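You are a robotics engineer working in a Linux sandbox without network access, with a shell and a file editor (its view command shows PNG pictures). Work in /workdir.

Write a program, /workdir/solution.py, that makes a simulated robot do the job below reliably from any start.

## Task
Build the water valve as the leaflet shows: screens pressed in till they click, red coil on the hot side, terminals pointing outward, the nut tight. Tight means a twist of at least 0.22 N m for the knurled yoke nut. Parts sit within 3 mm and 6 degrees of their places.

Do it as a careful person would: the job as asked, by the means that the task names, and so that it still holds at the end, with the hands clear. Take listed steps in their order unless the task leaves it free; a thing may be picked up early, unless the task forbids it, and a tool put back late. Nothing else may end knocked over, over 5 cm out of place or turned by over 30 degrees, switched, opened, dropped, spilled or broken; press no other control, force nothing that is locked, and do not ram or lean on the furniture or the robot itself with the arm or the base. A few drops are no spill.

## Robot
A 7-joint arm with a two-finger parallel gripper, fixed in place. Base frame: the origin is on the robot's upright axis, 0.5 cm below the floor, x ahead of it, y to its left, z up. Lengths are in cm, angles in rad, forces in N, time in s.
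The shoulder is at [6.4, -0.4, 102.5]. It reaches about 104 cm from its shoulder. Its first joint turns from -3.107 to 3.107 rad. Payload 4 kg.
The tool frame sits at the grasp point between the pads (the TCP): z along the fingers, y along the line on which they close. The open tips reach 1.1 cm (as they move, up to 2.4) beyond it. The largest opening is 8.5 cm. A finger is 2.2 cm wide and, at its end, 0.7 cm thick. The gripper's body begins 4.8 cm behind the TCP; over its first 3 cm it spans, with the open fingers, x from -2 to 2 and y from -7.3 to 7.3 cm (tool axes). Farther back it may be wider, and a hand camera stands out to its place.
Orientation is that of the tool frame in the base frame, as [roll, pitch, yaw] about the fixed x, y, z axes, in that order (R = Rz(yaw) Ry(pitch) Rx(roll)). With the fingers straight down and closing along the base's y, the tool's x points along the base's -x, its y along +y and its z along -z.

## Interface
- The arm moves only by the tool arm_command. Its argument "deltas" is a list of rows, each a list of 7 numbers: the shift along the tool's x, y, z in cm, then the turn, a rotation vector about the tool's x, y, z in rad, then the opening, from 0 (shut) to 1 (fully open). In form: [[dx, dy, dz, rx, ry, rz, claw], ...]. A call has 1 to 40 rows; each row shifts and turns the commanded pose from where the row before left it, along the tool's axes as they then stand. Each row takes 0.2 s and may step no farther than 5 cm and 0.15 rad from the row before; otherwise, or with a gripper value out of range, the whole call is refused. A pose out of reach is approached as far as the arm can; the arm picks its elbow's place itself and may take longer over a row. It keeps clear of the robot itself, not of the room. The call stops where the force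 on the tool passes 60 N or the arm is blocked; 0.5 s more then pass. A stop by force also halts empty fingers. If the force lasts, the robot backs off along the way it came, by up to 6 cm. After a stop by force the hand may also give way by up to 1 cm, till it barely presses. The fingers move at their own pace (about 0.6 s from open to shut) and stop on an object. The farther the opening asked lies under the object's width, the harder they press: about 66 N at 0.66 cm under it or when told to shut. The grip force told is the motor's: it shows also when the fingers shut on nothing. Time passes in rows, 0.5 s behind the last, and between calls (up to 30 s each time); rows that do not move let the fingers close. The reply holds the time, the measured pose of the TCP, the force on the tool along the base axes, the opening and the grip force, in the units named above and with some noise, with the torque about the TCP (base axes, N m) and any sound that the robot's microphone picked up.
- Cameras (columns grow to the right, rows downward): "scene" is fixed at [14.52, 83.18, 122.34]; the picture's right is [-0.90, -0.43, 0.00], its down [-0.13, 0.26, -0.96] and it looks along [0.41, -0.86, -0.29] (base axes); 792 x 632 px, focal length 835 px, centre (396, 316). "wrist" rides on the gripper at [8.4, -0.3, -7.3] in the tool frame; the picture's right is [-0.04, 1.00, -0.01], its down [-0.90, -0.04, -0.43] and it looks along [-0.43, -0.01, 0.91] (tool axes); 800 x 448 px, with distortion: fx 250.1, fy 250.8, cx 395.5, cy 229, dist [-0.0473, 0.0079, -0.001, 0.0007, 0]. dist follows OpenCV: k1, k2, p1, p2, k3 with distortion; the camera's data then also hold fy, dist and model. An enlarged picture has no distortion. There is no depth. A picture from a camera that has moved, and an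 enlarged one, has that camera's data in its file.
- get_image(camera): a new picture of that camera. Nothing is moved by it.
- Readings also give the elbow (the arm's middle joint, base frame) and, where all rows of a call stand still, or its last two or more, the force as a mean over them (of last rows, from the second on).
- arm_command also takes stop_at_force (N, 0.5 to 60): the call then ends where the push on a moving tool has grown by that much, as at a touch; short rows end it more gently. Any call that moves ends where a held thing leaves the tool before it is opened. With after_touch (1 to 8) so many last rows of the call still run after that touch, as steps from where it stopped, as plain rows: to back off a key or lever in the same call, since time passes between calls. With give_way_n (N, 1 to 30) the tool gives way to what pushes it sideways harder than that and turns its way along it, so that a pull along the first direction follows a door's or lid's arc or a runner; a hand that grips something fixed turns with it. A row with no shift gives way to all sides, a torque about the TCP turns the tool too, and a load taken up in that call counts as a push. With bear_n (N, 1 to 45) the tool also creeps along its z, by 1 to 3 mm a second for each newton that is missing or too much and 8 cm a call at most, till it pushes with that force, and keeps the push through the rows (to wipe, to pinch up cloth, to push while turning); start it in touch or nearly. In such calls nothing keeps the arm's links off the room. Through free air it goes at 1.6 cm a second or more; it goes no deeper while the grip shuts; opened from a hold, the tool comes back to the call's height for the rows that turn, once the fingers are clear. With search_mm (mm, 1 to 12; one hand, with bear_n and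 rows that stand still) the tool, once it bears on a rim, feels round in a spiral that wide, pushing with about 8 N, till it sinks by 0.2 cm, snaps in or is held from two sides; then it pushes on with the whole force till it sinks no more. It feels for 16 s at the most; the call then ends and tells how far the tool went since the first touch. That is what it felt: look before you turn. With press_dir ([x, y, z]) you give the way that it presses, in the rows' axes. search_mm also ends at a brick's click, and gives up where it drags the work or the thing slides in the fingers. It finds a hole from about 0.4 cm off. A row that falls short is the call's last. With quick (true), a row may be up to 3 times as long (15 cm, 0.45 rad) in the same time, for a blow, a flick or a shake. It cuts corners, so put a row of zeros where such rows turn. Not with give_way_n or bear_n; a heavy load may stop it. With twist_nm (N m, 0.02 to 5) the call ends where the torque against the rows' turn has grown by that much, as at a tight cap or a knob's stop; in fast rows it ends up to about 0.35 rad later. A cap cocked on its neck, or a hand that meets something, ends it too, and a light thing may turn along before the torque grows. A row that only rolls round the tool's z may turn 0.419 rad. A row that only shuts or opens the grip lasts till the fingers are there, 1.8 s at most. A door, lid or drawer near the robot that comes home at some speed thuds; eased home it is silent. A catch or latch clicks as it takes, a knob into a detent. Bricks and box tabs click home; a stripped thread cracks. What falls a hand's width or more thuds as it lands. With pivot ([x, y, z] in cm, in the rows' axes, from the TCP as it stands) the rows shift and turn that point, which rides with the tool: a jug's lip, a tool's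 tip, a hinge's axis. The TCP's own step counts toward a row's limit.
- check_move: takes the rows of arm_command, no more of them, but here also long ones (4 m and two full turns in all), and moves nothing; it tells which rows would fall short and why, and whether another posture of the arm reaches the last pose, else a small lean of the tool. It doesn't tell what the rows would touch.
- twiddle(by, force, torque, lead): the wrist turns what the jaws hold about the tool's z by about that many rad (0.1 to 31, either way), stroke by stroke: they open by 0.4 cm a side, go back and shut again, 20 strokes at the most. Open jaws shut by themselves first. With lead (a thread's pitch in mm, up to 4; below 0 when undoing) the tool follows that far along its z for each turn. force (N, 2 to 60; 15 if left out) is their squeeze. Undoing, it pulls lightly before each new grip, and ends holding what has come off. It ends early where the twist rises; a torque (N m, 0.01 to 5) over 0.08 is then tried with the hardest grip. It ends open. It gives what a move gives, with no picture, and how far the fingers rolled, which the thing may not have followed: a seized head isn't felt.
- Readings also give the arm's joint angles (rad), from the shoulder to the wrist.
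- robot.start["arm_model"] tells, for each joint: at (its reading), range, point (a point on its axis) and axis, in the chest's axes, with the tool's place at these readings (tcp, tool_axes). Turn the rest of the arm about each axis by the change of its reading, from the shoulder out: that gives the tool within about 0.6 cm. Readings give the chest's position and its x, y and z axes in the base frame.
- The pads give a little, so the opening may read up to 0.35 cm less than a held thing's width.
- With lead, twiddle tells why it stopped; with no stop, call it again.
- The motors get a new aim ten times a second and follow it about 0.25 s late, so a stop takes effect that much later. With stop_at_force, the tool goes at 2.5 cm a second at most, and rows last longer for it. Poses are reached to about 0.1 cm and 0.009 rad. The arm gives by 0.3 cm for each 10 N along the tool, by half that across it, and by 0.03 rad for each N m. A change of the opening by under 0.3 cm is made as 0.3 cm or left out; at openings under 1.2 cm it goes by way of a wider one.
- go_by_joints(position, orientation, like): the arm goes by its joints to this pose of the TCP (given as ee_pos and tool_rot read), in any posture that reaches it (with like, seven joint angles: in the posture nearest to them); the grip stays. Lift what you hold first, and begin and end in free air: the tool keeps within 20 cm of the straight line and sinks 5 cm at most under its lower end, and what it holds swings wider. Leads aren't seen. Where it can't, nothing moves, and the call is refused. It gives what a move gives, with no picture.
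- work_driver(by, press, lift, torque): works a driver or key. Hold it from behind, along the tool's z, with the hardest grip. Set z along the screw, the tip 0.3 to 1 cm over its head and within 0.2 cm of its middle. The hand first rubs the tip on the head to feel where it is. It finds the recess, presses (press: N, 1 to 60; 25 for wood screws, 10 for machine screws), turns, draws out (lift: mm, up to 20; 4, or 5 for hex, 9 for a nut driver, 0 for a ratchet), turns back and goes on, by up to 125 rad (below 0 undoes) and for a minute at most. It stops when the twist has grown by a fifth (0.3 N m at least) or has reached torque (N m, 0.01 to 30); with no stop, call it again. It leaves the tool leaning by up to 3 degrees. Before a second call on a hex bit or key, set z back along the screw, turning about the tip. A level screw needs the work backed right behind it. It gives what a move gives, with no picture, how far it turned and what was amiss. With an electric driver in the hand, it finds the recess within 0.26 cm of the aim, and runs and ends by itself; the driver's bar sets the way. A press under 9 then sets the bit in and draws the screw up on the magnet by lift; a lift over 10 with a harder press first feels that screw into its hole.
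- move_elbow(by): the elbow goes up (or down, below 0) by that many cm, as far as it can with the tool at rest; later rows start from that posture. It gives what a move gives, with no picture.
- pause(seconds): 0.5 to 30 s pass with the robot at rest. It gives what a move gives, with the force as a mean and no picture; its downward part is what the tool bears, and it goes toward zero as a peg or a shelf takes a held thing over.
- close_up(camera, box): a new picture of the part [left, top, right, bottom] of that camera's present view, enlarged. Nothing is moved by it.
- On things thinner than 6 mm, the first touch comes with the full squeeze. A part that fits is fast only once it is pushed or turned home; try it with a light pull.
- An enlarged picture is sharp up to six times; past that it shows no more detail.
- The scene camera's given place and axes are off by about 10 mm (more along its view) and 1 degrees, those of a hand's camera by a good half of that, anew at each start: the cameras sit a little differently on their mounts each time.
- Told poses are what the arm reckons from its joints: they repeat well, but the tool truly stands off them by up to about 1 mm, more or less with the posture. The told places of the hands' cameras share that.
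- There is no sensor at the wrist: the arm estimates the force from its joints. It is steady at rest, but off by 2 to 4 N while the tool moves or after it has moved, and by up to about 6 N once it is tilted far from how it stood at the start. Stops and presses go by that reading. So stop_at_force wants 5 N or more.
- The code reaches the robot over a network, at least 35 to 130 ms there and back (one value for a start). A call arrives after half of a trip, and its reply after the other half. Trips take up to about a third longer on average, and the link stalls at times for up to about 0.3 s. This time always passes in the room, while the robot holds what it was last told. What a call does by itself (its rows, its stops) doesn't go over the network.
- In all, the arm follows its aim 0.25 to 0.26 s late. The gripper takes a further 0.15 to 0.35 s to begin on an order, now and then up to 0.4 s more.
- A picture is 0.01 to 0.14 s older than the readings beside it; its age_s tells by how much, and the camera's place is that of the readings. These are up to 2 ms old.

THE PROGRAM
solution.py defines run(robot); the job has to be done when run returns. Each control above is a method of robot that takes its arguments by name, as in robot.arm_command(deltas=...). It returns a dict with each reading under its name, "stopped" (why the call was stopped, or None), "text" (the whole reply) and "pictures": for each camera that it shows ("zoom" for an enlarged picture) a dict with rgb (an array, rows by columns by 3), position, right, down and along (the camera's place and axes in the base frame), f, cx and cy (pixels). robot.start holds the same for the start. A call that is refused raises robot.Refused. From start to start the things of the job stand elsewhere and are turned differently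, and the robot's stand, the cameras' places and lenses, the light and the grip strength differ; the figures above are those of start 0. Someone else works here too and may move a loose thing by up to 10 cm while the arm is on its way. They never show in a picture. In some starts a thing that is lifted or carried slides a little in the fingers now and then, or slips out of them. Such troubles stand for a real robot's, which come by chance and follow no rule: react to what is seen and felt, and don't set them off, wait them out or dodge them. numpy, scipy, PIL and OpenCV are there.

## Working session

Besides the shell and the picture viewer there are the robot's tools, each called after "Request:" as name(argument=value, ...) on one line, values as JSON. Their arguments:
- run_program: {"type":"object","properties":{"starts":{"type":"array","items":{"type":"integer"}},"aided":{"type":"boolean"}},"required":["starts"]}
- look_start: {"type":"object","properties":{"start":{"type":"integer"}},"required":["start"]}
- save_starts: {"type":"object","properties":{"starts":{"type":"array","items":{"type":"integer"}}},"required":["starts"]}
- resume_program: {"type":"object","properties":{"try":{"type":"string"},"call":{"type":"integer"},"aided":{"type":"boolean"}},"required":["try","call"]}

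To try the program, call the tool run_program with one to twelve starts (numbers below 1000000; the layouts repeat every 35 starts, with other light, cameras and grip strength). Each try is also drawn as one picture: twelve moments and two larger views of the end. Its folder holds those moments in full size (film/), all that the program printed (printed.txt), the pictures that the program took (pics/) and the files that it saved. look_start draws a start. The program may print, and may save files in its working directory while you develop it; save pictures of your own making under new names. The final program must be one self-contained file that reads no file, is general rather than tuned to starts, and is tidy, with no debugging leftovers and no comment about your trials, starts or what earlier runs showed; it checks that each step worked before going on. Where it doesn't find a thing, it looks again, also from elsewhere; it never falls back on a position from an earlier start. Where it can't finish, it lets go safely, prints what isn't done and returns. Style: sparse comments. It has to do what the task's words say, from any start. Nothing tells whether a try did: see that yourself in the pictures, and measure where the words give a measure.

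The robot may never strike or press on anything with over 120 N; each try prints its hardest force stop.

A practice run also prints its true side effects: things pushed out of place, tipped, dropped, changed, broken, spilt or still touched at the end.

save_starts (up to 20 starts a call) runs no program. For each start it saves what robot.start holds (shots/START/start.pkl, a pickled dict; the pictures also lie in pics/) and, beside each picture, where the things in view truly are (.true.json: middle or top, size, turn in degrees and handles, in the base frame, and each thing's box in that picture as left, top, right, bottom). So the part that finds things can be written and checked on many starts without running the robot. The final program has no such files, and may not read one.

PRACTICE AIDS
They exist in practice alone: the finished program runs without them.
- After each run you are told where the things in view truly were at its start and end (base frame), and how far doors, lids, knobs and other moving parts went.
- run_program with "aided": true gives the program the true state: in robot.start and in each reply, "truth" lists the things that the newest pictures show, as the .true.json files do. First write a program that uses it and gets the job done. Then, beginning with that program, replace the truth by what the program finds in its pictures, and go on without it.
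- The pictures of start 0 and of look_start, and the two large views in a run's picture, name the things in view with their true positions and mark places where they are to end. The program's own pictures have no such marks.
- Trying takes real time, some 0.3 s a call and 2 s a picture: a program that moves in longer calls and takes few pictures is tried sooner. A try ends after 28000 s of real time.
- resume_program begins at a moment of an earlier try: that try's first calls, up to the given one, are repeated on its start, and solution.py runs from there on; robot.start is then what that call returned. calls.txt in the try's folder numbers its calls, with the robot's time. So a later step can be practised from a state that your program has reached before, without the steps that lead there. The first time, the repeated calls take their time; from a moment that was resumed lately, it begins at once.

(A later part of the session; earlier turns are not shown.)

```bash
            view.sample(view.colours['red'] - view.colours['blue'], apply(self.valve.frame, band * (1, side, 1))).sum()
            for view in views))
        pickle.dump((self.fix, self.valve.pose, self.valve.scale), open('cal.pkl', 'wb')); np.save('H.npy', self.table.H); log('hot', self.hot)  #D
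        return wide
''')
a=s.index("    def find_valve"); b=s.index("    def calibrate")
s=s[:a]+'''    def find_valve(self, attempt):
        arm, table = self.arm, self.table
        points = table.level(table.z, 4).reshape(-1, 3)
        points = points[norm((points - arm.shoulder)[:, :2], axis=1) < 80]
        ahead = arm.azimuth(np.average(points, 0, self.lens.sample(self.lens.colours['table'], points) + 1e-9))
        arm.opening = WIDEST
        arm.go(self.within_reach(raised(arm.aim, 4.5)))
        views = []
        for radius, turn in ((56, -.3), (60, 0), (56, .3), (62, .7), (45, .2), (62, -.7)):
            arm.go(self.overhead(radius - 3 * attempt, ahead + turn * (-1) ** attempt))
            views.append(self.wide_view())
            if len(views) >= 3 + attempt:
                table.find_height(views)
                self.valve = table.find_valve(views)
                if self.valve:
                    break

    def sweep(self, outer, inner):
        """So many wide views from two arcs over the table."""
        ahead, views = self.arm.azimuth(self.valve.middle), []
        farthest = norm(((self.overhead(70, ahead) @ self.mount)[:3, 3] - self.arm.shoulder)[:2])
        self.arm.opening = WIDEST
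        for radius, turns in ((farthest, np.linspace(.8, -.8, outer)), (47, np.linspace(-.85, .85, inner))):
            for i, turn in enumerate(turns):
                (self.arm.go if views else self.travel)(self.overhead(radius - 5 * (i % 2), ahead + turn))
                views.append(self.wide_view())
        return views

'''+s[b:]
s=s.replace("        self.valve = None\n        self.loose","        self.valve = self.hot = None\n        self.loose")
open(p,'w').write(s)
p='src/60_room.py'; s=open(p).read()
s=s.replace('''        best = max(found, key=lambda f: f[0], default=(0,))
        if best[0] < .03:
            raise Failed('the valve body was not found')
        return best[1]
''','''        return max(found, key=lambda f: f[0])[1]
''').replace("        found = []\n        for i in range(1, count)","        found = [(.03, None)]\n        for i in range(1, count)")
open(p,'w').write(s)
E
cat > src/80_find.py <<'E'

# ---------------------------------------------------------------- finding the parts

class Finder(Workplace):
    """Keeps the list of the loose parts up to date."""
    SURE, LIKELY = .7, .5

    def __init__(self, robot):
        super().__init__(robot)
        self.mistaken = []
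        self.last_seen = None

    def neighbours(self, place, but=()):
        return [thing for thing in self.things(but) if norm(thing.middle - place) < thing.radius + 5]

    def has_room(self, thing, but=()):
        core = thing.middle + .7 * (thing.corners - thing.middle)
        return all((other.distance(core) < -.1).mean() < .15 and norm(other.middle - thing.middle) > .9
                   for other in self.neighbours(thing.middle, but))

    def best_guess(self, views, place, kinds, reach):
        found = recognise(views, place, kinds, self.valve.scale, reach, self.neighbours(place))
        for thing in found:
            thing.score -= .1 * sum(old.kind == thing.kind and norm(old.middle - thing.middle) < 1.5 for old in self.mistaken)
        log('guess', place, found[:3])  #D
        return sorted(filter(self.has_room, found), key=lambda thing: -thing.score)[:1]

    def look_down_on(self, place):
        eye = (self.arm.pose @ self.mount)[:3, 3]
        goal = self.overhead(max(norm((place - self.arm.shoulder)[:2]) - 4, 40), self.arm.azimuth(place), 45)
        if norm(eye - (goal @ self.mount)[:3, 3]) > 7:
            self.arm.opening = WIDEST
            self.travel(goal)
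        return self.close_view(place + UP, 8.5)

    def survey(self, needed, wide=None):
        """Looks on the table, then on the valve's plate, for those of the needed parts that are not known."""
        def missing():
            known = [thing.kind for thing in self.loose]
            kinds = [kind for kind in RESTS if known.count(kind) < needed.count(kind)]
            return kinds + ['rack'] * ('plunger' in kinds and 'rack' not in known)

        def accept(least):
            for thing in sorted(guesses, key=lambda thing: -thing.score):
                if thing.score > least and thing.kind in missing() and self.has_room(thing):
                    guesses.remove(thing)
                    self.loose.append(thing)
                    if thing.kind == 'rack':
                        self.look_in_rack(thing)

        def promise(spot):
            strength, place, colour = spot
            away = 0 if self.last_seen is None else min(norm((place - self.last_seen)[:2]), 30)
            return min(strength, .5) + .1 * strength * (colour != 'grey') - .015 * away - .02 * max(self.radius(place) - 80, 0)

        if not missing():
            return
        guesses, views = [], []
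        spots = self.table.spots(wide or self.sweep(7, 5), self.valve)
        for _, place, colour in sorted(spots, key=promise, reverse=True):
            kinds = [kind for kind in missing() if SHAPES[kind].colour == colour]
            column = place + np.outer((.3, 1.3, 2.5), UP)
            if kinds and self.radius(place) < 100 and all(thing.distance(column).min() > .8 for thing in self.loose):
                covering = [view for view in views[-6:] if view.inside(view.project(place + circle(6.5, 0, n=8))).all()]
                views += [] if covering else [self.look_down_on(place)]
                guesses += self.best_guess((covering or views)[-1:], place, kinds, 4 if colour == 'grey' else 2)
                accept(self.SURE)
        if missing():
            guesses += self.search_plate(missing())
            accept(self.LIKELY)
        log('SURVEY', self.loose)  #D

    def search_plate(self, kinds):
        middle = apply(self.valve.frame, (-2.2, 0, 2))
        self.arm.opening = WIDEST
        views = self.views_around(middle, 11 * self.valve.scale[0], 20, self.arm.azimuth(middle) + np.array([-1., PI, 1.]))
        places = [(x, y, PLATE_TOP) for x in (-7.5, -2.5, 3) for y in (-6, 0, 6)]
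        places += [(-2.6, y, z) for y in (-SIDE, SIDE) for z in (2.4, 4.5, 7.5)]
        return [thing for place in apply(self.valve.frame, places) for kind in kinds
                for thing in self.best_guess(views, place, [kind], 3.5)]

    def look_closely(self, thing, yaw):
        """Measures a loose thing from two sides, ending at this yaw; gives it, if it is there, and the views."""
        self.arm.opening = 5.5
        first = yaw - np.copysign(1.9, self.arm.wind(tool_pose(thing.middle, yaw)))
        views = self.views_around(thing.middle, thing.radius + 1.2, 9, (first, yaw))
        self.loose.remove(thing)
        self.last_seen = thing.middle
        others = self.neighbours(thing.middle)
        turn = .1 * (thing.kind not in ROUND or thing.tilt > .1)
        found = [with_colour(refine(thing, views, (.3, .3, .2, 0, 0, turn), (.5,) + FINE, others), views)]
        if found[0].score < .8 or thing.tilt > .01:
            place = np.r_[thing.middle[:2], thing.corners[:, 2].min()]
            found += recognise(views, place, [thing.kind], thing.scale, 2, others)
        best = max(found, key=lambda one: one.score)
        leaning = with_colour(refine(best, views, (.3,) * 6, (.25, .2) + FINE, others), views)
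        log('close', thing, '->', found[:3], leaning)  #D
        if leaning.score > best.score + .06:
            best = leaning
        if best.score < self.LIKELY + .03:
            self.mistaken.append(thing)
            return None, views
        self.loose.append(best)
        return best, views

    def look_in_rack(self, rack):
        rack, views = self.look_closely(rack, self.arm.azimuth(rack.middle) + 2.2)
        for x in (-RACK_HOLE, RACK_HOLE) if rack else ():
            plunger = Thing('plunger', frame(apply(rack.frame, (x, 0, .4))), rack.scale)
            plunger = refine(plunger, views, (.05, .05, .05, 0, 0, 0), others=[rack])
            log('in rack', plunger)  #D
            if plunger.score > .5:
                self.loose = [thing for thing in self.loose if thing is rack or norm(thing.middle - plunger.middle) > 2]
                self.loose.append(plunger)

    def seat(self, kind, side):
        x, foot, _ = SEATS[kind]
        place = apply(self.valve.stretch, (x, side * SIDE, foot))
        return Thing(kind, self.valve.pose @ frame(place) @ spin(PI / 2 * (side or 1)), self.valve.scale)

    def seen_seated(self, step, views, lift=0.):
        """The part in its seat, if these views show it there."""
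        seat = self.seat(*step)
        seat.pose = raised(seat.pose, lift)
        spread = (.04, .04, .1, 0, 0, 0) if step[0] == 'nut' else (.06, .06, .03, .01, .01, .02)
        part = refine(seat, views, spread, FINE[1:], self.things([self.fitted.get(step)] + self.loose))
        log('seated?', step, round(part.score, 2), part.middle - self.seat(*step).middle)  #D
        return part if part.score > .58 and norm(part.middle - seat.middle) < .25 else None

    def seat_views(self, step):
        seat = self.seat(*step)
        self.arm.opening = 5.5
        yaws = bearing(self.valve.pose[:, 0]) + np.array([-1.9, -.6]) * (step[1] or 1)
        return self.views_around(seat.middle, seat.radius + 1, 11, yaws)

E
cat > src/90_build.py <<'E'

# ---------------------------------------------------------------- handling the parts

class Handler(Finder):
    """Picks parts up, stands them upright and lowers them into their seats."""

    def __init__(self, robot):
        super().__init__(robot)
        self.pinch, self.held_width = None, 0.

    def choose_grip(self, part):
        """The best pose, opening and grip for taking a part as it lies."""
        poses, costs, choices, up = [], [], [], part.pose[:3, 2]
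        for rank, grip in enumerate(part.grips):
            axis, width, point, bite = grip
            if axis is not None:
                yaws = bearing(part.pose[:, axis]) + np.array([PI / 2, -PI / 2]) if abs(part.pose[2, axis]) < .6 else ()
            elif abs(up[2]) < .96:
                yaws = bearing(up) + np.array([0, PI])
            else:
                yaws = self.arm.azimuth(part.middle) + np.arange(16) * PI / 8
            for yaw, lean, cant in itertools.product(yaws, LEANS, (0, .12, -.12, .25, -.25)):
                T = tool_pose(apply(part.pose, point), yaw, lean) @ frame(turn=(cant, 0, 0))
                x, y, z = up @ T[:3, :3]
                askew = abs(y) if axis is None else norm(np.cross(part.pose[:3, axis], T[:3, 1]))
                lean_when_upright = np.arctan2(x, -z)
                beyond = max(lean_when_upright - max(LEANS), min(LEANS) - lean_when_upright, 0) + 2.5 * max(abs(y) - .6, 0)
                cost = 1.2 * rank + 2 * abs(lean_when_upright) * np.hypot(x, z) + 6 * beyond + 6 * askew + 1.5 * abs(lean)
                for aside, back in itertools.product((0, .4, -.4, .75, -.75), (0, .2)):
                    poses.append(T @ frame((aside, 0, bite - back - tip_reach(width))))
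                    costs.append(cost + abs(aside) + 4 * back)
                    choices.append(grip)
        poses = np.array(poses)
        ways = np.stack([poses, poses @ frame((0, 0, -2)), poses @ frame((0, 0, -4))], 1)
        costs += self.arm.strain(ways).max(1) + .05 * np.abs(self.arm.wind(poses))
        best = (np.inf,)
        for i in np.argsort(costs)[:1500]:
            if costs[i] > best[0]:
                break
            for spare, extra in ((1.6, 0), (.8, .3)):
                opening = choices[i][1] + spare
                balls = hand_balls(choices[i][1] + .5)
                rubs = max((balls[:, 3] - part.distance(apply(poses[i], balls[:, :3]))).max(), 0)
                hits, nears = (self.risk(ways[i], opening, margin, skip=[part]).max() for margin in (.12, .8))
                best = min(best, (costs[i] + extra + 20 * (rubs + hits) + nears, i, opening))
        log('grip', part, 'cost', round(best[0], 2), round(costs[best[1]], 2), 'w', choices[best[1]][1], 'z', poses[best[1]][:3, 2], 'x', poses[best[1]][:3, 0])  #D
        return poses[best[1]], best[2], choices[best[1]]

    def settle(self, goal):
        """Nudges the tool till its readings agree with the goal."""
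        arm = self.arm
        for _ in range(4):
            miss = goal[:3, 3] - arm.pose[:3, 3]
            if not .05 < norm(miss * (1, 1, .6)) < .5:
                break
            arm.send([frame(.8 * miss) @ arm.aim] * 2)

    def check_held(self):
        if self.arm.width < self.held_width - .14 or self.arm.reply['grip_force'] < 4:
            self.last_seen = apply(self.arm.pose, self.held.middle)
            kind, self.held = self.held.kind, None
            raise Failed(f'the {kind} slipped out of the fingers')

    def pick(self, guess):
        arm = self.arm
        part, _ = self.look_closely(guess, yaw_and_swing(self.choose_grip(guess)[0])[0])
        if not part:
            raise Failed(f'the {guess.kind} is not where it was')
        T, arm.opening, (axis, width, point, _) = self.choose_grip(part)
        self.travel(T @ frame((0, 0, -4)))
        for _ in range(2):
            if norm(arm.pose[:3, 3] - T[:3, 3]) > .25:
                touched = arm.go(T, step=.3, stop_at_force=8)
        if norm(arm.pose[:3, 3] - T[:3, 3]) > .3:
            raise Failed(f'the fingers met something beside the {part.kind}')
        if not touched:
            self.settle(T)
        arm.grip(width - .5)
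        self.loose.remove(part)
        log('grasp', part.kind, arm.width, round(width, 2))  #D
        if arm.reply['grip_force'] < 4 or not max(width - .45, .12) < arm.width < width + .3:
            raise Failed(f'the fingers did not close on the {part.kind}')
        part = part.at(inv(arm.pose) @ part.pose)
        axes, point = part.pose[:3, :3].T, apply(part.pose, point)
        across = unit(np.cross(axes[2], np.cross((0, 1, 0), axes[2]))) if axis is None else axes[axis]
        self.held = part.moved((0, -point[1], 0), np.cross(across, (0, np.sign(across[1]), 0)), point)
        self.pinch, self.held_width = point * (1, 0, 1), arm.width
        if not arm.go(self.within_reach(raised(arm.aim, 1.6)), step=.4):
            arm.go(self.within_reach(raised(arm.aim, 4)), step=1.5)
        self.check_held()

    def look_in_hand(self):
        """Measures how the part sits between the fingers now."""
        view, held = self.close_view(apply(self.arm.pose, self.held.middle), self.held.radius + .5), self.held
        view.pose = self.mount
        best = refine(held, [view], (.1, .05, .1, .01, .02, 0), FINE[1:])
        log('in hand', round(best.score, 2), best.middle - held.middle, rotvec(best.pose @ inv(held.pose)))  #D
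        self.robot.pics[-1]['held'] = (held.kind, held.pose, self.pinch, self.held_width)  #D
        if best.score < .72 or norm(best.middle - held.middle) > .15:
            best.score += .04
            for x, z, turn in itertools.product((0, .35, -.35), (0, .3, .6, -.3), (0, .15, -.15, .35, -.35)):
                slid = refine(held.moved((x, 0, z), (0, turn, 0), self.pinch), [view], (.25, .05, .25, .01, .1, 0))
                slid.score -= .03 * norm(slid.middle - held.middle) + .05 * norm(rotvec(slid.pose @ inv(held.pose)))
                best = max(best, slid, key=lambda one: one.score)
            log('SLID?', round(best.score, 2), best.middle - held.middle, rotvec(best.pose @ inv(held.pose)))  #D
        if best.score > .4:
            self.held = best

    def let_go(self):
        arm = self.arm
        part = self.held.at(arm.pose @ self.held.pose)
        self.held, self.last_seen = None, part.middle
        arm.grip(arm.opening + 1.5)
        self.back_off()
        return part

    def back_off(self):
        self.arm.go(self.within_reach(self.arm.aim @ frame((0, 0, -4.5))), step=1.)

    def free_places(self):
        """A few places on the bare table, well within reach, with much room and not far from the hand."""
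        places, room = self.table.level(self.table.z, 5).reshape(-1, 3), self.table.bare[::5, ::5].ravel()
        room = np.min([room + 1, self.table.distance(places + 8 * UP) - 6] + [t.distance(places) for t in self.things()], 0)
        merit = np.minimum(room, 9) - .04 * norm(places - self.arm.pose[:3, 3], axis=1)
        merit -= .6 * np.maximum(np.abs(self.radius(places) - 52) - 8, 0)
        for _ in range(5):
            place = places[merit.argmax()]
            yield place, merit.max()
            merit[norm(places - place, axis=1) < 7] = -np.inf

    def set_down(self):
        """Puts the held part on a free place, as nearly upright as the hand can turn it."""
        arm, part, poses, costs = self.arm, self.held, [], []
        axis, places = part.pose[:3, 2], list(self.free_places())
        hinges = [unit(np.cross(axis, -UP))] if norm(axis[:2]) > .02 else [np.array([0, 1., 0])]
        for hinge, tilt in itertools.product(hinges, (0, .1, .2, .3, .45, .6, .9, 1.2, 1.4, 1.57, 1.8, 2.1)):
            up = frame(turn=tilt * hinge)[:3, :3] @ axis
            level = DOWN @ frame(turn=unit(np.cross(up, -UP)) * np.arccos(np.clip(-up[2], -1, 1)))
            balls, corners = hand_balls(arm.width)[:8], apply(level, part.corners)
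            drop = max(corners[:, 2].min() + .08 - (apply(level, balls[:, :3])[:, 2] - balls[:, 3]).min(), 0)
            level = frame((*-apply(level, part.middle)[:2], drop - corners[:, 2].min())) @ level
            for (place, merit), yaw in itertools.product(places, np.arange(16) * PI / 8):
                poses.append(frame(place) @ spin(yaw) @ level)
                costs.append(8 * tilt + 2 * drop - .5 * merit)
        poses = np.array(poses)
        costs += arm.strain(poses) + arm.strain(raised(poses, 4)) + .1 * np.abs(arm.wind(poses) - arm.wind(arm.aim))
        costs += 20 * self.risk(poses, arm.width + 1, .3) + self.risk(poses, arm.width + 1, 1.5)
        T = poses[costs.argmin()]
        log('SET DOWN', part.at(T @ part.pose), round(costs.min(), 2), T[:3, 2], T[:3, 0])  #D
        self.travel(raised(T, 3))
        arm.go(raised(T, .5), step=.6, stop_at_force=8)
        arm.go(raised(T, -.08), step=.1, stop_at_force=5)
        self.check_held()
        self.loose.append(self.let_go())

    def way_in(self, seat, part):
        """The best turn of a held part about its seat's axis, and what speaks against it."""
        turns = np.arange(24) * PI / 12 if part.kind in ROUND else [0] if 'coil' in part.kind else [0, PI]
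        poses = np.array([seat.pose @ spin(turn) @ inv(part.pose) for turn in turns])
        opening, lean = self.held_width + 1, PI - part.tilt
        costs = self.arm.strain(poses) + self.arm.strain(raised(poses, 5)) - .15 * poses[:, :3, 0] @ seat.pose[:3, 0]
        costs += 20 * self.risk(poses, opening, .05) + self.risk(raised(poses, .8), opening, 1.)
        if part.kind == 'nut':
            costs += 25 * lean + 10 * norm(part.middle[:2])
        return turns[costs.argmin()], costs.min() + lean * (1 if part.kind == 'plunger' else 5)

    def well_held(self, seat):
        """Whether the part can go in about as well as with a fresh grip from straight above."""
        _, width, point, bite = seat.grips[0]
        fresh = seat.at(inv(tool_pose(point, 0) @ frame((0, 0, bite - tip_reach(width)))))
        log('well held?', round(self.way_in(seat, self.held)[1], 2), round(self.way_in(seat, fresh)[1], 2))  #D
        return self.way_in(seat, self.held)[1] < self.way_in(seat, fresh)[1] + 2

    def lower(self, home):
        """Lowers the part by touch, feeling for the opening if it lands on a rim; tells whether it got home."""
        arm = self.arm
        for attempt in range(4):
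            if attempt > 1:
                arm.send([arm.aim] * 3, bear_n=9, search_mm=3, press_dir=(-arm.aim[2, :3]).tolist())
                arm.aim = arm.pose.copy()
                home = frame((arm.pose[:3, 3] - home[:3, 3]) * (1, 1, 0)) @ home
            arm.go(raised(home, -.25), step=.12, stop_at_force=7)
            self.check_held()
            log('lowered', attempt, arm.pose[:3, 3] - home[:3, 3], arm.force)  #D
            if arm.pose[2, 3] - home[2, 3] < .3:
                return True
        return False

    def insert(self, seat, depth):
        """Brings the held part into a seat that begins this far above its end; False if it needs a new grip."""
        arm = self.arm
        if not self.well_held(seat):
            return False
        goal = seat.pose @ spin(self.way_in(seat, self.held)[0])
        self.travel(raised(goal @ inv(self.held.pose), depth + 2))
        for _ in range(2):
            self.look_in_hand()
            if not self.well_held(seat):
                return False
            home = goal @ inv(self.held.pose)
            if not arm.go(raised(home, depth + 1.5), raised(home, depth + .35), step=.5, stop_at_force=8):
                self.settle(raised(home, depth + .35))
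            self.check_held()
            if self.lower(home):
                return True
            arm.go(raised(arm.aim, home[2, 3] + depth + 2 - arm.aim[2, 3]), step=.4)
            self.check_held()
        return False


# ---------------------------------------------------------------- the job

TIGHT = .5
ATTEMPTS = 10


class Builder(Handler):
    """Fits the parts in the leaflet's order. A step is a kind of part and a side of the valve."""

    def to_do(self):
        hot = self.hot or 1
        steps = [(kind, side) for kind in ('screen', 'diaphragm', 'plunger', 'guide') for side in (hot, -hot)]
        steps += [('red coil', hot), ('blue coil', -hot), ('yoke', 0), ('nut', 0)]
        return [step for step in steps if step not in self.fitted]

    def press(self):
        """Presses ever harder till the screen clicks, and eases off; tells whether it clicked."""
        arm = self.arm
        start = arm.pose.copy()
        for force in (15, 25, 35, 45):
            if not self.clicked():
                arm.send([arm.aim] * 6, bear_n=force, press_dir=(-arm.aim[2, :3]).tolist())
                arm.aim = raised(arm.pose, -.03 * force)
        if not self.clicked():
            arm.send([raised(arm.aim, -.1 * i) for i in (1, 2, 3, 3)])
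        arm.go(start, step=.4)
        return self.clicked()

    def clicked(self):
        return 'snap' in self.arm.sounds or 'click' in self.arm.sounds

    def press_with_fingertip(self, screen):
        arm = self.arm
        top = apply(screen.frame, (0, 0, 2))
        poses = np.array([tool_pose(top, bearing(screen.pose[:, 0]) + turn) @ frame((0, .33, -tip_reach(0))) for turn in (0, PI)])
        T = poses[(arm.strain(poses) + self.risk(poses, 0, 1.)).argmin()]
        arm.opening = 0.
        self.travel(raised(T, 4))
        self.settle(raised(T, 4))
        arm.go(raised(T, -.2), step=.2, stop_at_force=7)
        clicked = self.press()
        self.back_off()
        return clicked

    def nut_height(self, views):
        """How far the nut on the stud stands above its seat; None if it is not on the stud."""
        step = ('nut', 0)
        found = [self.seen_seated(step, views, lift) for lift in (0, .25, .5, .75, 1.)]
        nut = max(filter(None, found), key=lambda one: one.score, default=None)
        return nut and nut.middle[2] - self.seat(*step).middle[2]

    def round_nut(self, height, wind):
        """The pose with the open fingers on both sides of the nut."""
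        nut = self.seat('nut', 0)
        _, width, point, bite = nut.grips[0]
        place = apply(nut.pose, point) + (height + tip_reach(width) - bite + .05) * UP
        return tool_pose(place, self.arm.azimuth(place) + wind - PI)

    def twist_after(self, turn):
        """Turns the tool on by a little and reads the torque against that."""
        self.arm.send([self.arm.aim @ spin(turn)] * 2)
        return self.arm.reply['torque'][2]

    def screw_down(self):
        """Runs the nut down the stud, then tightens it; single readings of the torque are too rough to go by."""
        arm, width = self.arm, self.seat('nut', 0).grips[0][1]
        self.held, height = None, np.inf
        for _ in range(10):
            stiff = arm.twiddle(by=25, force=20, torque=.5, lead=1.25)
            before, height = height, self.nut_height([self.close_view(apply(arm.pose, (0, 0, 2)), 2.5)])
            if height is None:
                self.back_off()
                height = self.nut_height(self.seat_views(('nut', 0)))
                if height is None:
                    raise Failed('the nut came off the stud')
                arm.opening = width + 1.2
                self.travel(self.round_nut(height + 4, 1.2))
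            log('NUT', height, stiff)  #D
            arm.go(self.round_nut(height, 1.2), step=.5)
            if stiff and height < .15:
                break
            if stiff and height > before - .05:
                arm.twiddle(by=-3, force=40, lead=-1.25)
        else:
            raise Failed('the nut does not run down the stud')
        idle = np.mean([self.twist_after(.025) for _ in range(16)])
        arm.grip(0)
        twists = []
        while len(twists) < 12 or np.mean(twists[-12:]) < TIGHT:
            twists.append(self.twist_after(.025) - idle)
            if len(twists) > 110:
                break
        log('TWIST', round(idle, 2), len(twists), np.round(twists, 2).tolist())  #D
        arm.grip(width + 1.2)
        self.back_off()
        if np.mean(twists[-12:]) < TIGHT:
            raise Failed('the nut does not get tight')

    def fetch(self, kind):
        self.survey([kind for kind, _ in self.to_do()] if self.mislaid else [kind])
        self.mislaid = False
        parts = [thing for thing in self.loose if thing.kind == kind]
        if not parts:
            self.last_seen = self.valve.middle
            raise Failed(f'the {kind} was not found')
        self.pick(min(parts, key=lambda part: norm((part.middle - self.arm.pose[:3, 3])[:2])))

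    def fit_part(self, step):
        kind, seat = step[0], self.seat(*step)
        _, foot, mouth = np.multiply(SEATS[kind], seat.scale[1])
        if kind == 'nut':
            seat.pose, foot = raised(seat.pose, mouth - foot - .25), mouth - .25
        self.fetch(kind)
        self.arm.sounds = ''
        if not self.insert(seat, mouth - foot):
            self.set_down()
            return
        fast = kind != 'screen' or self.press()
        if kind == 'nut':
            self.screw_down()
        else:
            self.let_go()
        part = self.seen_seated(step, [self.close_view(seat.middle, seat.radius + 1)])
        if not part or not fast:
            raise Failed(f'the {kind} does not seem to sit right')
        self.fitted[step] = part

    def review(self):
        """After a mishap near the valve: sees which of the uppermost parts sit in their seats."""
        for step in reversed(list(self.fitted)):
            covered = any(step[1] in (side, 0) or side == 0 for kind, side in self.fitted
                          if kind != 'screen' and SEATS[kind][1] > SEATS[step[0]][1] - .6 * (kind == 'guide') and (kind, side) != step)
            if step[0] != 'screen' and not covered and not self.seen_seated(step, self.seat_views(step)):
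                del self.fitted[step]
        step = self.to_do()[0]
        views = self.seat_views(step)
        if step[0] == 'nut':
            height = self.nut_height(views)
            if height is not None:
                self.arm.opening = self.seat(*step).grips[0][1] + 1.2
                self.travel(self.round_nut(height + 4, 1.2))
                self.arm.go(self.round_nut(height, 1.2), step=.4, stop_at_force=8)
                self.screw_down()
                views = self.seat_views(step)
        part = self.seen_seated(step, views)
        if part and (step[0] != 'screen' or self.clicked() or self.press_with_fingertip(part)):
            self.fitted[step] = part

    def free_hand(self):
        """Gets the hand empty and up into free air."""
        arm = self.arm
        arm.send([arm.aim] * 3)
        if self.held:
            with suppress(Failed):
                self.check_held()
        if self.held:
            arm.go(self.within_reach(raised(arm.aim, 5)), step=1.)
            self.set_down()
        else:
            arm.grip(arm.width + 1)
            self.back_off()

    def recover(self):
        self.free_hand()
        self.mislaid = True
        if self.to_do()[0][0] == 'plunger':
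            self.loose = [thing for thing in self.loose if thing.kind not in ('plunger', 'rack')]
        if self.last_seen is not None and norm((self.last_seen - self.valve.middle)[:2]) < 11:
            self.review()

    def build(self):
        wide = self.get_bearings()
        self.mislaid, mishap, attempts = False, None, Counter()
        with suppress(Failed):
            self.survey([kind for kind, _ in self.to_do()], wide)
        del wide
        while self.to_do():
            step = self.to_do()[0]
            attempts[step] += not mishap or .5
            if attempts[step] > ATTEMPTS:
                raise Failed(mishap or f'no good grip on the {step[0]}')
            log('=====', step, mishap); self.robot.tag = step[0]  #D
            try:
                if mishap:
                    self.recover()
                else:
                    self.fit_part(step)
                mishap = None
            except Failed as failure:
                mishap = str(failure)
                log('MISHAP', mishap)  #D

    def withdraw(self):
        if self.to_do() and self.table.bare is not None:
            self.free_hand()
        self.travel(self.overhead(50, self.arm.azimuth(self.arm.pose[:3, 3])))


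def run(robot):
    builder = Builder(robot)
    try:
        builder.build()
    except (Failed, robot.Refused) as failure:
        print(f'Stopped: {failure}. Not done: ' + ', '.join(kind for kind, _ in builder.to_do()))
    with suppress(Failed, robot.Refused):
        builder.withdraw()
E
python3 - <<'E'
p='/workdir/src/10_geom.py'; s=open(p).read()
s=s.replace("import itertools\n","import itertools\nfrom collections import Counter\nfrom contextlib import suppress\n")
open(p,'w').write(s)
p='/workdir/src/45_thing.py'; s=open(p).read()
s=s.replace("reaches=(.2, .12, .08, .05, .03, .02), others","reaches=FINE, others").replace("(.6,) * several + (.2, .15, .1, .06, .04, .025, .02)","(.6,) * several + (.2,) + FINE")
s=s.replace("class Thing:","FINE = (.2, .12, .08, .05, .03, .02)\n\n\nclass Thing:")
s=s.replace("    def __repr__",'''    @property
    def grips(self):
        return [(axis, width * self.scale[int(axis == 2)], apply(self.stretch, point), bite * self.scale[1])
                for axis, width, point, bite in GRIPS[self.kind]]

    def __repr__''')
open(p,'w').write(s)
p='/workdir/src/70_cell.py'; s=open(p).read()
s=s.replace("    def things(",'''    def radius(self, places):
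        return norm((places - self.arm.shoulder)[..., :2], axis=-1)

    def things(''')
open(p,'w').write(s)
p='/workdir/src/50_arm.py'; s=open(p).read()
s=s.replace('''        self.send([self.aim] * 2)
''','''        self.send([self.aim] * 2)

    def twiddle(self, **options):
        stopped = self.note(self.robot.twiddle(**options))['stopped']
        self.aim, self.opening = self.pose.copy(), self.width
        return stopped
''')
open(p,'w').write(s)
p='/workdir/src/90_build.py'; s=open(p).read()
a=s.index("        for step in reversed(list(self.fitted)):"); b=s.index("        step = self.to_do()[0]\n        views")
s=s[:a]+'''        sound_sides = set()
        for step in reversed(list(self.fitted)):
            if step[0] != 'screen' and not sound_sides & {0, step[1]}:
                if self.seen_seated(step, self.seat_views(step)):
                    sound_sides.add(step[1])
                else:
                    del self.fitted[step]
'''+s[b:]
open(p,'w').write(s)
E
cat > dev/drv_main.py <<'E'
_run = run
def run(robot):
    r = Spy(robot); t0 = _t.time()
    try: _run(r)
    finally: pickle.dump(r.pics, open('pics.pkl', 'wb')); log('END real', round(_t.time() - t0), 'cpu', round(_t.process_time()), 'pics', len(r.pics))
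E
cat > dev/build.sh <<'E'
#!/bin/sh
cd /workdir
if [ -n "$1" ]; then cat src/*.py > solution.py; echo "import pickle" >> solution.py; for f in "$@"; do cat dev/drv_$f.py >> solution.py; done
else cat src/*.py | grep -v '#D$' > solution.py; fi
python3 -m py_compile solution.py
E
echo "log=print" >> dev/lib.py; dev/build.sh log main; python3 -m pyflakes solution.py 2>&1 | head; wc -l solution.py
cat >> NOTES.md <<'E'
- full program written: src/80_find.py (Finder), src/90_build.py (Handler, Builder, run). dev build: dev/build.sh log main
E
cat > tmp/t14.py <<'E'
exec(open('/workdir/dev/lib.py').read())
import time
w0,V=calibrated(8); w=Builder(w0.robot); w.fix,w.valve=w0.fix,w0.valve; tb=w.table; tb.z=w0.table.z
SV=[v for v in V if v.tag=='sweep']; tb.map_obstacles(SV,w.valve); tb.spots(SV,w.valve)
for t in truth(8):
    k=KN.get(t['name'],t['name'])
    if k in SHAPES: w.loose.append(Thing(k,frame((*t['centre'][:2], t['foot_top_z'][0]+.1)) @ spin(np.radians(t['yaw'])) @ frame((-.75 * w.valve.scale[0] * ('coil' in k), 0, 0)), w.valve.scale))
def trial(p):
    t0=time.time(); T,op,g=w.choose_grip(p); w.held=p.at(inv(T)@p.pose); w.held_width=w.arm.width=g[1]
    if not w.well_held(w.seat(p.kind,int(p.kind not in('yoke','nut')))):
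        def stop(T): raise Failed()
        w.travel=stop
        with suppress(Failed): w.set_down()
    print('   t',round(time.time()-t0,1))
for p in w.loose: trial(p)
print()
for k in ('guide','diaphragm','screen','plunger','nut','red coil','yoke'):
    for tilt,roll in RESTS[k][1:]:
        p=Thing(k,spin(1.)@pitch(np.radians(tilt))@spin(np.radians(roll)),w.valve.scale); p.pose=frame((45,-25,tb.z-p.corners[:,2].min()))@p.pose; trial(p)
E
python3 tmp/t14.py | sed 's/np.float64//g' | tr '\n' ' ' | sed 's/grip /\n/g; s/  */ /g' | cut -c1-250
```

```text
python3.13: No module named pyflakes
1664 solution.py

diaphragm0:0.00@[46.2 39.1 74.7] cost 0.0 0.0 w 1.2694616050764667 z [ 0. 0. -1.] x [0.717 0.697 0. ] well held? -0.15 -0.15 t 0.3 
plunger0:0.00@[64.5 21.6 75.7] cost 0.0 0.0 w 0.6982038827920567 z [ 0. 0. -1.] x [0.938 0.347 0. ] well held? -0.15 -0.15 t 0.3 
guide0:0.00@[43.1 10.1 76.5] cost 0.75 0.75 w 1.2694616050764667 z [ 0. 0. -1.] x [0.965 0.263 0. ] well held? -0.15 -0.15 t 0.6 
red coil0:0.00@[55.1 -4.6 75.6] cost 10.05 5.08 w 4.7604810190367495 z [ 0.135 -0.427 -0.894] x [-0.031 0.9 -0.435] well held? 127.71 0.15 SET DOWN red coil0:0.00@[ 44. -22. 75.1] -2.76 [-0.361 -0.266 -0.894] [ 0.841 0.322 -0.435] t 3.6 
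diaphragm0:0.00@[92.1 18.3 74.7] cost 4.71 3.76 w 1.2694616050764667 z [ 0.728 -0.472 -0.498] x [ 0.417 -0.271 0.867] well held? 15.7 -0.15 SET DOWN diaphragm0:0.00@[ 44. -32. 74.7] -3.15 [ 0.332 0.801 -0.498] [0.19 0.46 0.867] t 1.0 
plunger0:0.00@[68. 18.5 75.7] cost 0.0 0.0 w 0.6982038827920567 z [ 0. 0. -1.] x [0.958 0.286 0. ] well held? -0.15 -0.15 t 0.3 
guide0:0.00@[52.3 25.3 76.5] cost 0.75 0.75 w 1.2694616050764667 z [ 0. 0. -1.] x [0.877 0.48 0. ] well held? -0.15 -0.15 t 0.6 
blue coil0:0.00@[57.6 22.3 75.2] cost 0.05 0.05 w 2.962077078511755 z [ 0. 0. -1.] x [ 0.857 -0.515 0. ] well held? 0.15 0.15 t 0.1 
yoke0:0.00@[ 58.9 -29.7 74.4] cost 30.57 4.63 w 2.7505001443323445 z [ 0.13 0.471 -0.872] x [ 0.233 -0.87 -0.435] well held? 2.42 -0.15 SET DOWN yoke6:0.00@[ 44. -22. 74.9] -2.29 [-0.032 -0.398 -0.917] [-0.389 0.85 -0.355] t 1.6 
screen0:0.00@[46.7 -0.5 74.9] cost 0.05 0.05 w 0.31736540126911666 z [ 0. 0. -1.] x [0.559 0.829 0. ] well held? -0.15 -0.15 t 0.2 
screen0:0.00@[57.1 16.5 74.9] cost 0.03 0.03 w 0.31736540126911666 z [ 0. 0. -1.] x [0.545 0.839 0. ] well held? -0.15 -0.15 t 0.2 
nut0:0.00@[ 51.8 -13.7 75.1] cost 0.0 0.0 w 2.962077078511755 z [ 0. 0. -1.] x [ 0.958 -0.286 0. ] well held? -0.15 -0.15 t 0.3 
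guide97:0.00@[ 46.4 -22.8 75. ] cost 4.59 4.59 w 1.2694616050764667 z [-0.566 -0.66 -0.494] x [-0.269 -0.419 0.867] well held? 3.14 -0.15 SET DOWN guide0:0.00@[ 44. -22. 76.5] -3.09 [-0.517 -0.318 -0.795] [ 0.751 0.276 -0.6 ] t 0.2 
diaphragm109:0.00@[ 45.4 -24.3 74.8] cost 6.03 6.03 w 1.2694616050764667 z [-0.235 -0.366 -0.9 ] x [ 0.487 0.758 -0.435] well held? 20.19 -0.15 SET DOWN diaphragm11:0.00@[ 44. -32. 75.] -1.55 [ 0.363 0.877 -0.313] [0.12 0.289 0.95 ] t 0.2 
diaphragm180:0.00@[ 45. -25. 74.7] cost 16.04 16.04 w 2.3696616628094045 z [-0.712 -0.496 -0.498] x [-0.408 -0.284 0.867] well held? 480.52 -0.15 SET DOWN diaphragm80:0.00@[ 44. -22. 75.2] 8.1 [-0.589 -0.244 -0.77 ] [ 0.712 0.295 -0.638] t 0.7 
screen121:0.00@[ 45.5 -24.3 74.6] cost 8.57 8.57 w 2.115769341794111 z [-0.566 -0.66 -0.494] x [-0.269 -0.419 0.867] well held? 263.37 -0.15 SET DOWN screen34:0.00@[ 44. -22. 75.3] 2.42 [-0.403 -0.199 -0.893] [ 0.829 0.336 -0.448] t 0.1 
screen100:0.00@[ 45.5 -24.2 74.9] cost 5.59 5.58 w 0.31736540126911666 z [-0.235 -0.366 -0.9 ] x [ 0.487 0.758 -0.435] well held? 11.67 -0.15 SET DOWN screen0:0.00@[ 44. -32. 74.8] -3.15 [ 0.368 0.889 -0.272] [0.104 0.251 0.962] t 0.2 
screen90:0.00@[ 45.5 -24.1 75. ] cost 4.45 4.45 w 2.115769341794111 z [-0.423 -0.659 -0.622] x [-0.336 -0.523 0.783] well held? 4.08 -0.15 SET DOWN screen0:0.00@[56. 36. 75.4] -1.97 [ 0.44 -0.44 -0.783] [-0.554 0.554 -0.622] t 0.1 
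screen90:0.00@[ 45.5 -24.1 75. ] cost 4.45 4.45 w 2.115769341794111 z [-0.423 -0.659 -0.622] x [-0.336 -0.523 0.783] well held? 110.81 -0.15 SET DOWN screen0:0.00@[56. 36. 75.4] -1.97 [ 0.44 -0.44 -0.783] [-0.554 0.554 -0.622] t 0.1 
screen90:0.00@[ 45.5 -24.1 75. ] cost 4.45 4.45 w 2.115769341794111 z [-0.423 -0.659 -0.622] x [-0.336 -0.523 0.783] well held? 4.25 -0.15 SET DOWN screen0:0.00@[56. 36. 75.4] -1.97 [ 0.44 -0.44 -0.783] [-0.554 0.554 -0.622] t 0.1 
plunger90:0.00@[ 45.7 -23.8 74.3] cost 5.2 5.2 w 0.6982038827920567 z [-0.423 -0.659 -0.622] x [-0.336 -0.523 0.783] well held? 0.55 -0.15 t 0.5 
nut90:0.00@[ 45.6 -24. 75.4] cost 3.25 3.25 w 2.962077078511755 z [-0.423 -0.659 -0.622] x [-0.336 -0.523 0.783] well held? 24.49 -0.15 SET DOWN nut0:0.00@[ 44. -22. 75.1] -3.1 [-0.574 -0.238 -0.783] [ 0.724 0.3 -0.622] t 0.1 
nut68:0.00@[ 45.6 -24.1 75.2] cost 2.06 2.06 w 2.962077078511755 z [-0.423 -0.659 -0.622] x [-0.336 -0.523 0.783] well held? 10.5 -0.15 SET DOWN nut0:0.00@[ 44. -22. 75.1] -3.19 [-0. -0.283 -0.959] [ 0. 0.959 -0.283] t 0.1 
nut180:0.00@[ 45. -25. 75.1] cost 15.59 15.59 w 2.962077078511755 z [ 0.153 0.854 -0.498] x [0.088 0.49 0.867] well held? 400.83 -0.15 SET DOWN nut90:0.00@[ 44. -22. 75.4] 9.45 [-0. -0.498 -0.867] [ 0. 0.867 -0.498] t 0.5 
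red coil180:0.00@[ 45. -25. 75.1] cost 15.51 15.37 w 2.962077078511755 z [ 0.305 0.475 -0.825] x [-0.446 -0.694 -0.565] well held? 719.98 0.15 SET DOWN red coil80:0.00@[ 44. -32. 75.6] 8.05 [ 0.348 0.84 -0.416] [0.159 0.384 0.909] t 0.1 
red coil90:0.00@[ 45.7 -23.9 75.3] cost 4.67 4.67 w 4.7604810190367495 z [-0.566 -0.66 -0.494] x [-0.269 -0.419 0.867] well held? 46.27 0.15 SET DOWN red coil0:0.00@[ 44. -22. 75.1] -3.09 [-0.42 -0.286 -0.861] [ 0.812 0.306 -0.498] t 0.1 
red coil90:0.00@[ 45.7 -23.9 75.3] cost 4.45 4.45 w 4.7604810190367495 z [-0.423 -0.659 -0.622] x [-0.336 -0.523 0.783] well held? 185.17 0.15 SET DOWN red coil0:0.00@[56. 36. 75.1] -3.03 [ 0.44 -0.44 -0.783] [-0.554 0.554 -0.622] t 0.1 
red coil90:0.00@[ 44.3 -26.1 75.4] cost 3.62 3.62 w 2.962077078511755 z [ 0.305 0.475 -0.825] x [-0.446 -0.694 -0.565] well held? 4.94 0.15 SET DOWN red coil0:0.00@[56. 36. 75.1] -3.15 [-0.584 0.584 -0.565] [-0.399 0.399 0.825] t 0.1 
yoke180:0.00@[ 45. -25. 74.4] cost 15.7 15.37 w 2.7505001443323445 z [ 0.305 0.475 -0.825] x [-0.446 -0.694 -0.565] well held? 695.64 -0.15 SET DOWN yoke69:0.00@[ 44. -32. 78.4] 6.44 [ 0.373 0.9 -0.227] [0.087 0.21 0.974] t 0.1 
yoke90:0.00@[ 45.3 -24.6 75.3] cost 7.2 7.2 w 1.0788358928622923 z [ 0. 0. -1.] x [ 0.841 -0.54 0. ] well held? 253.72 0.16 SET DOWN yoke52:0.00@[ 44. -22. 75.3] 3.93 [-0.238 -0.574 -0.783] [-0.924 0.383 0. ] t 0.1 
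```

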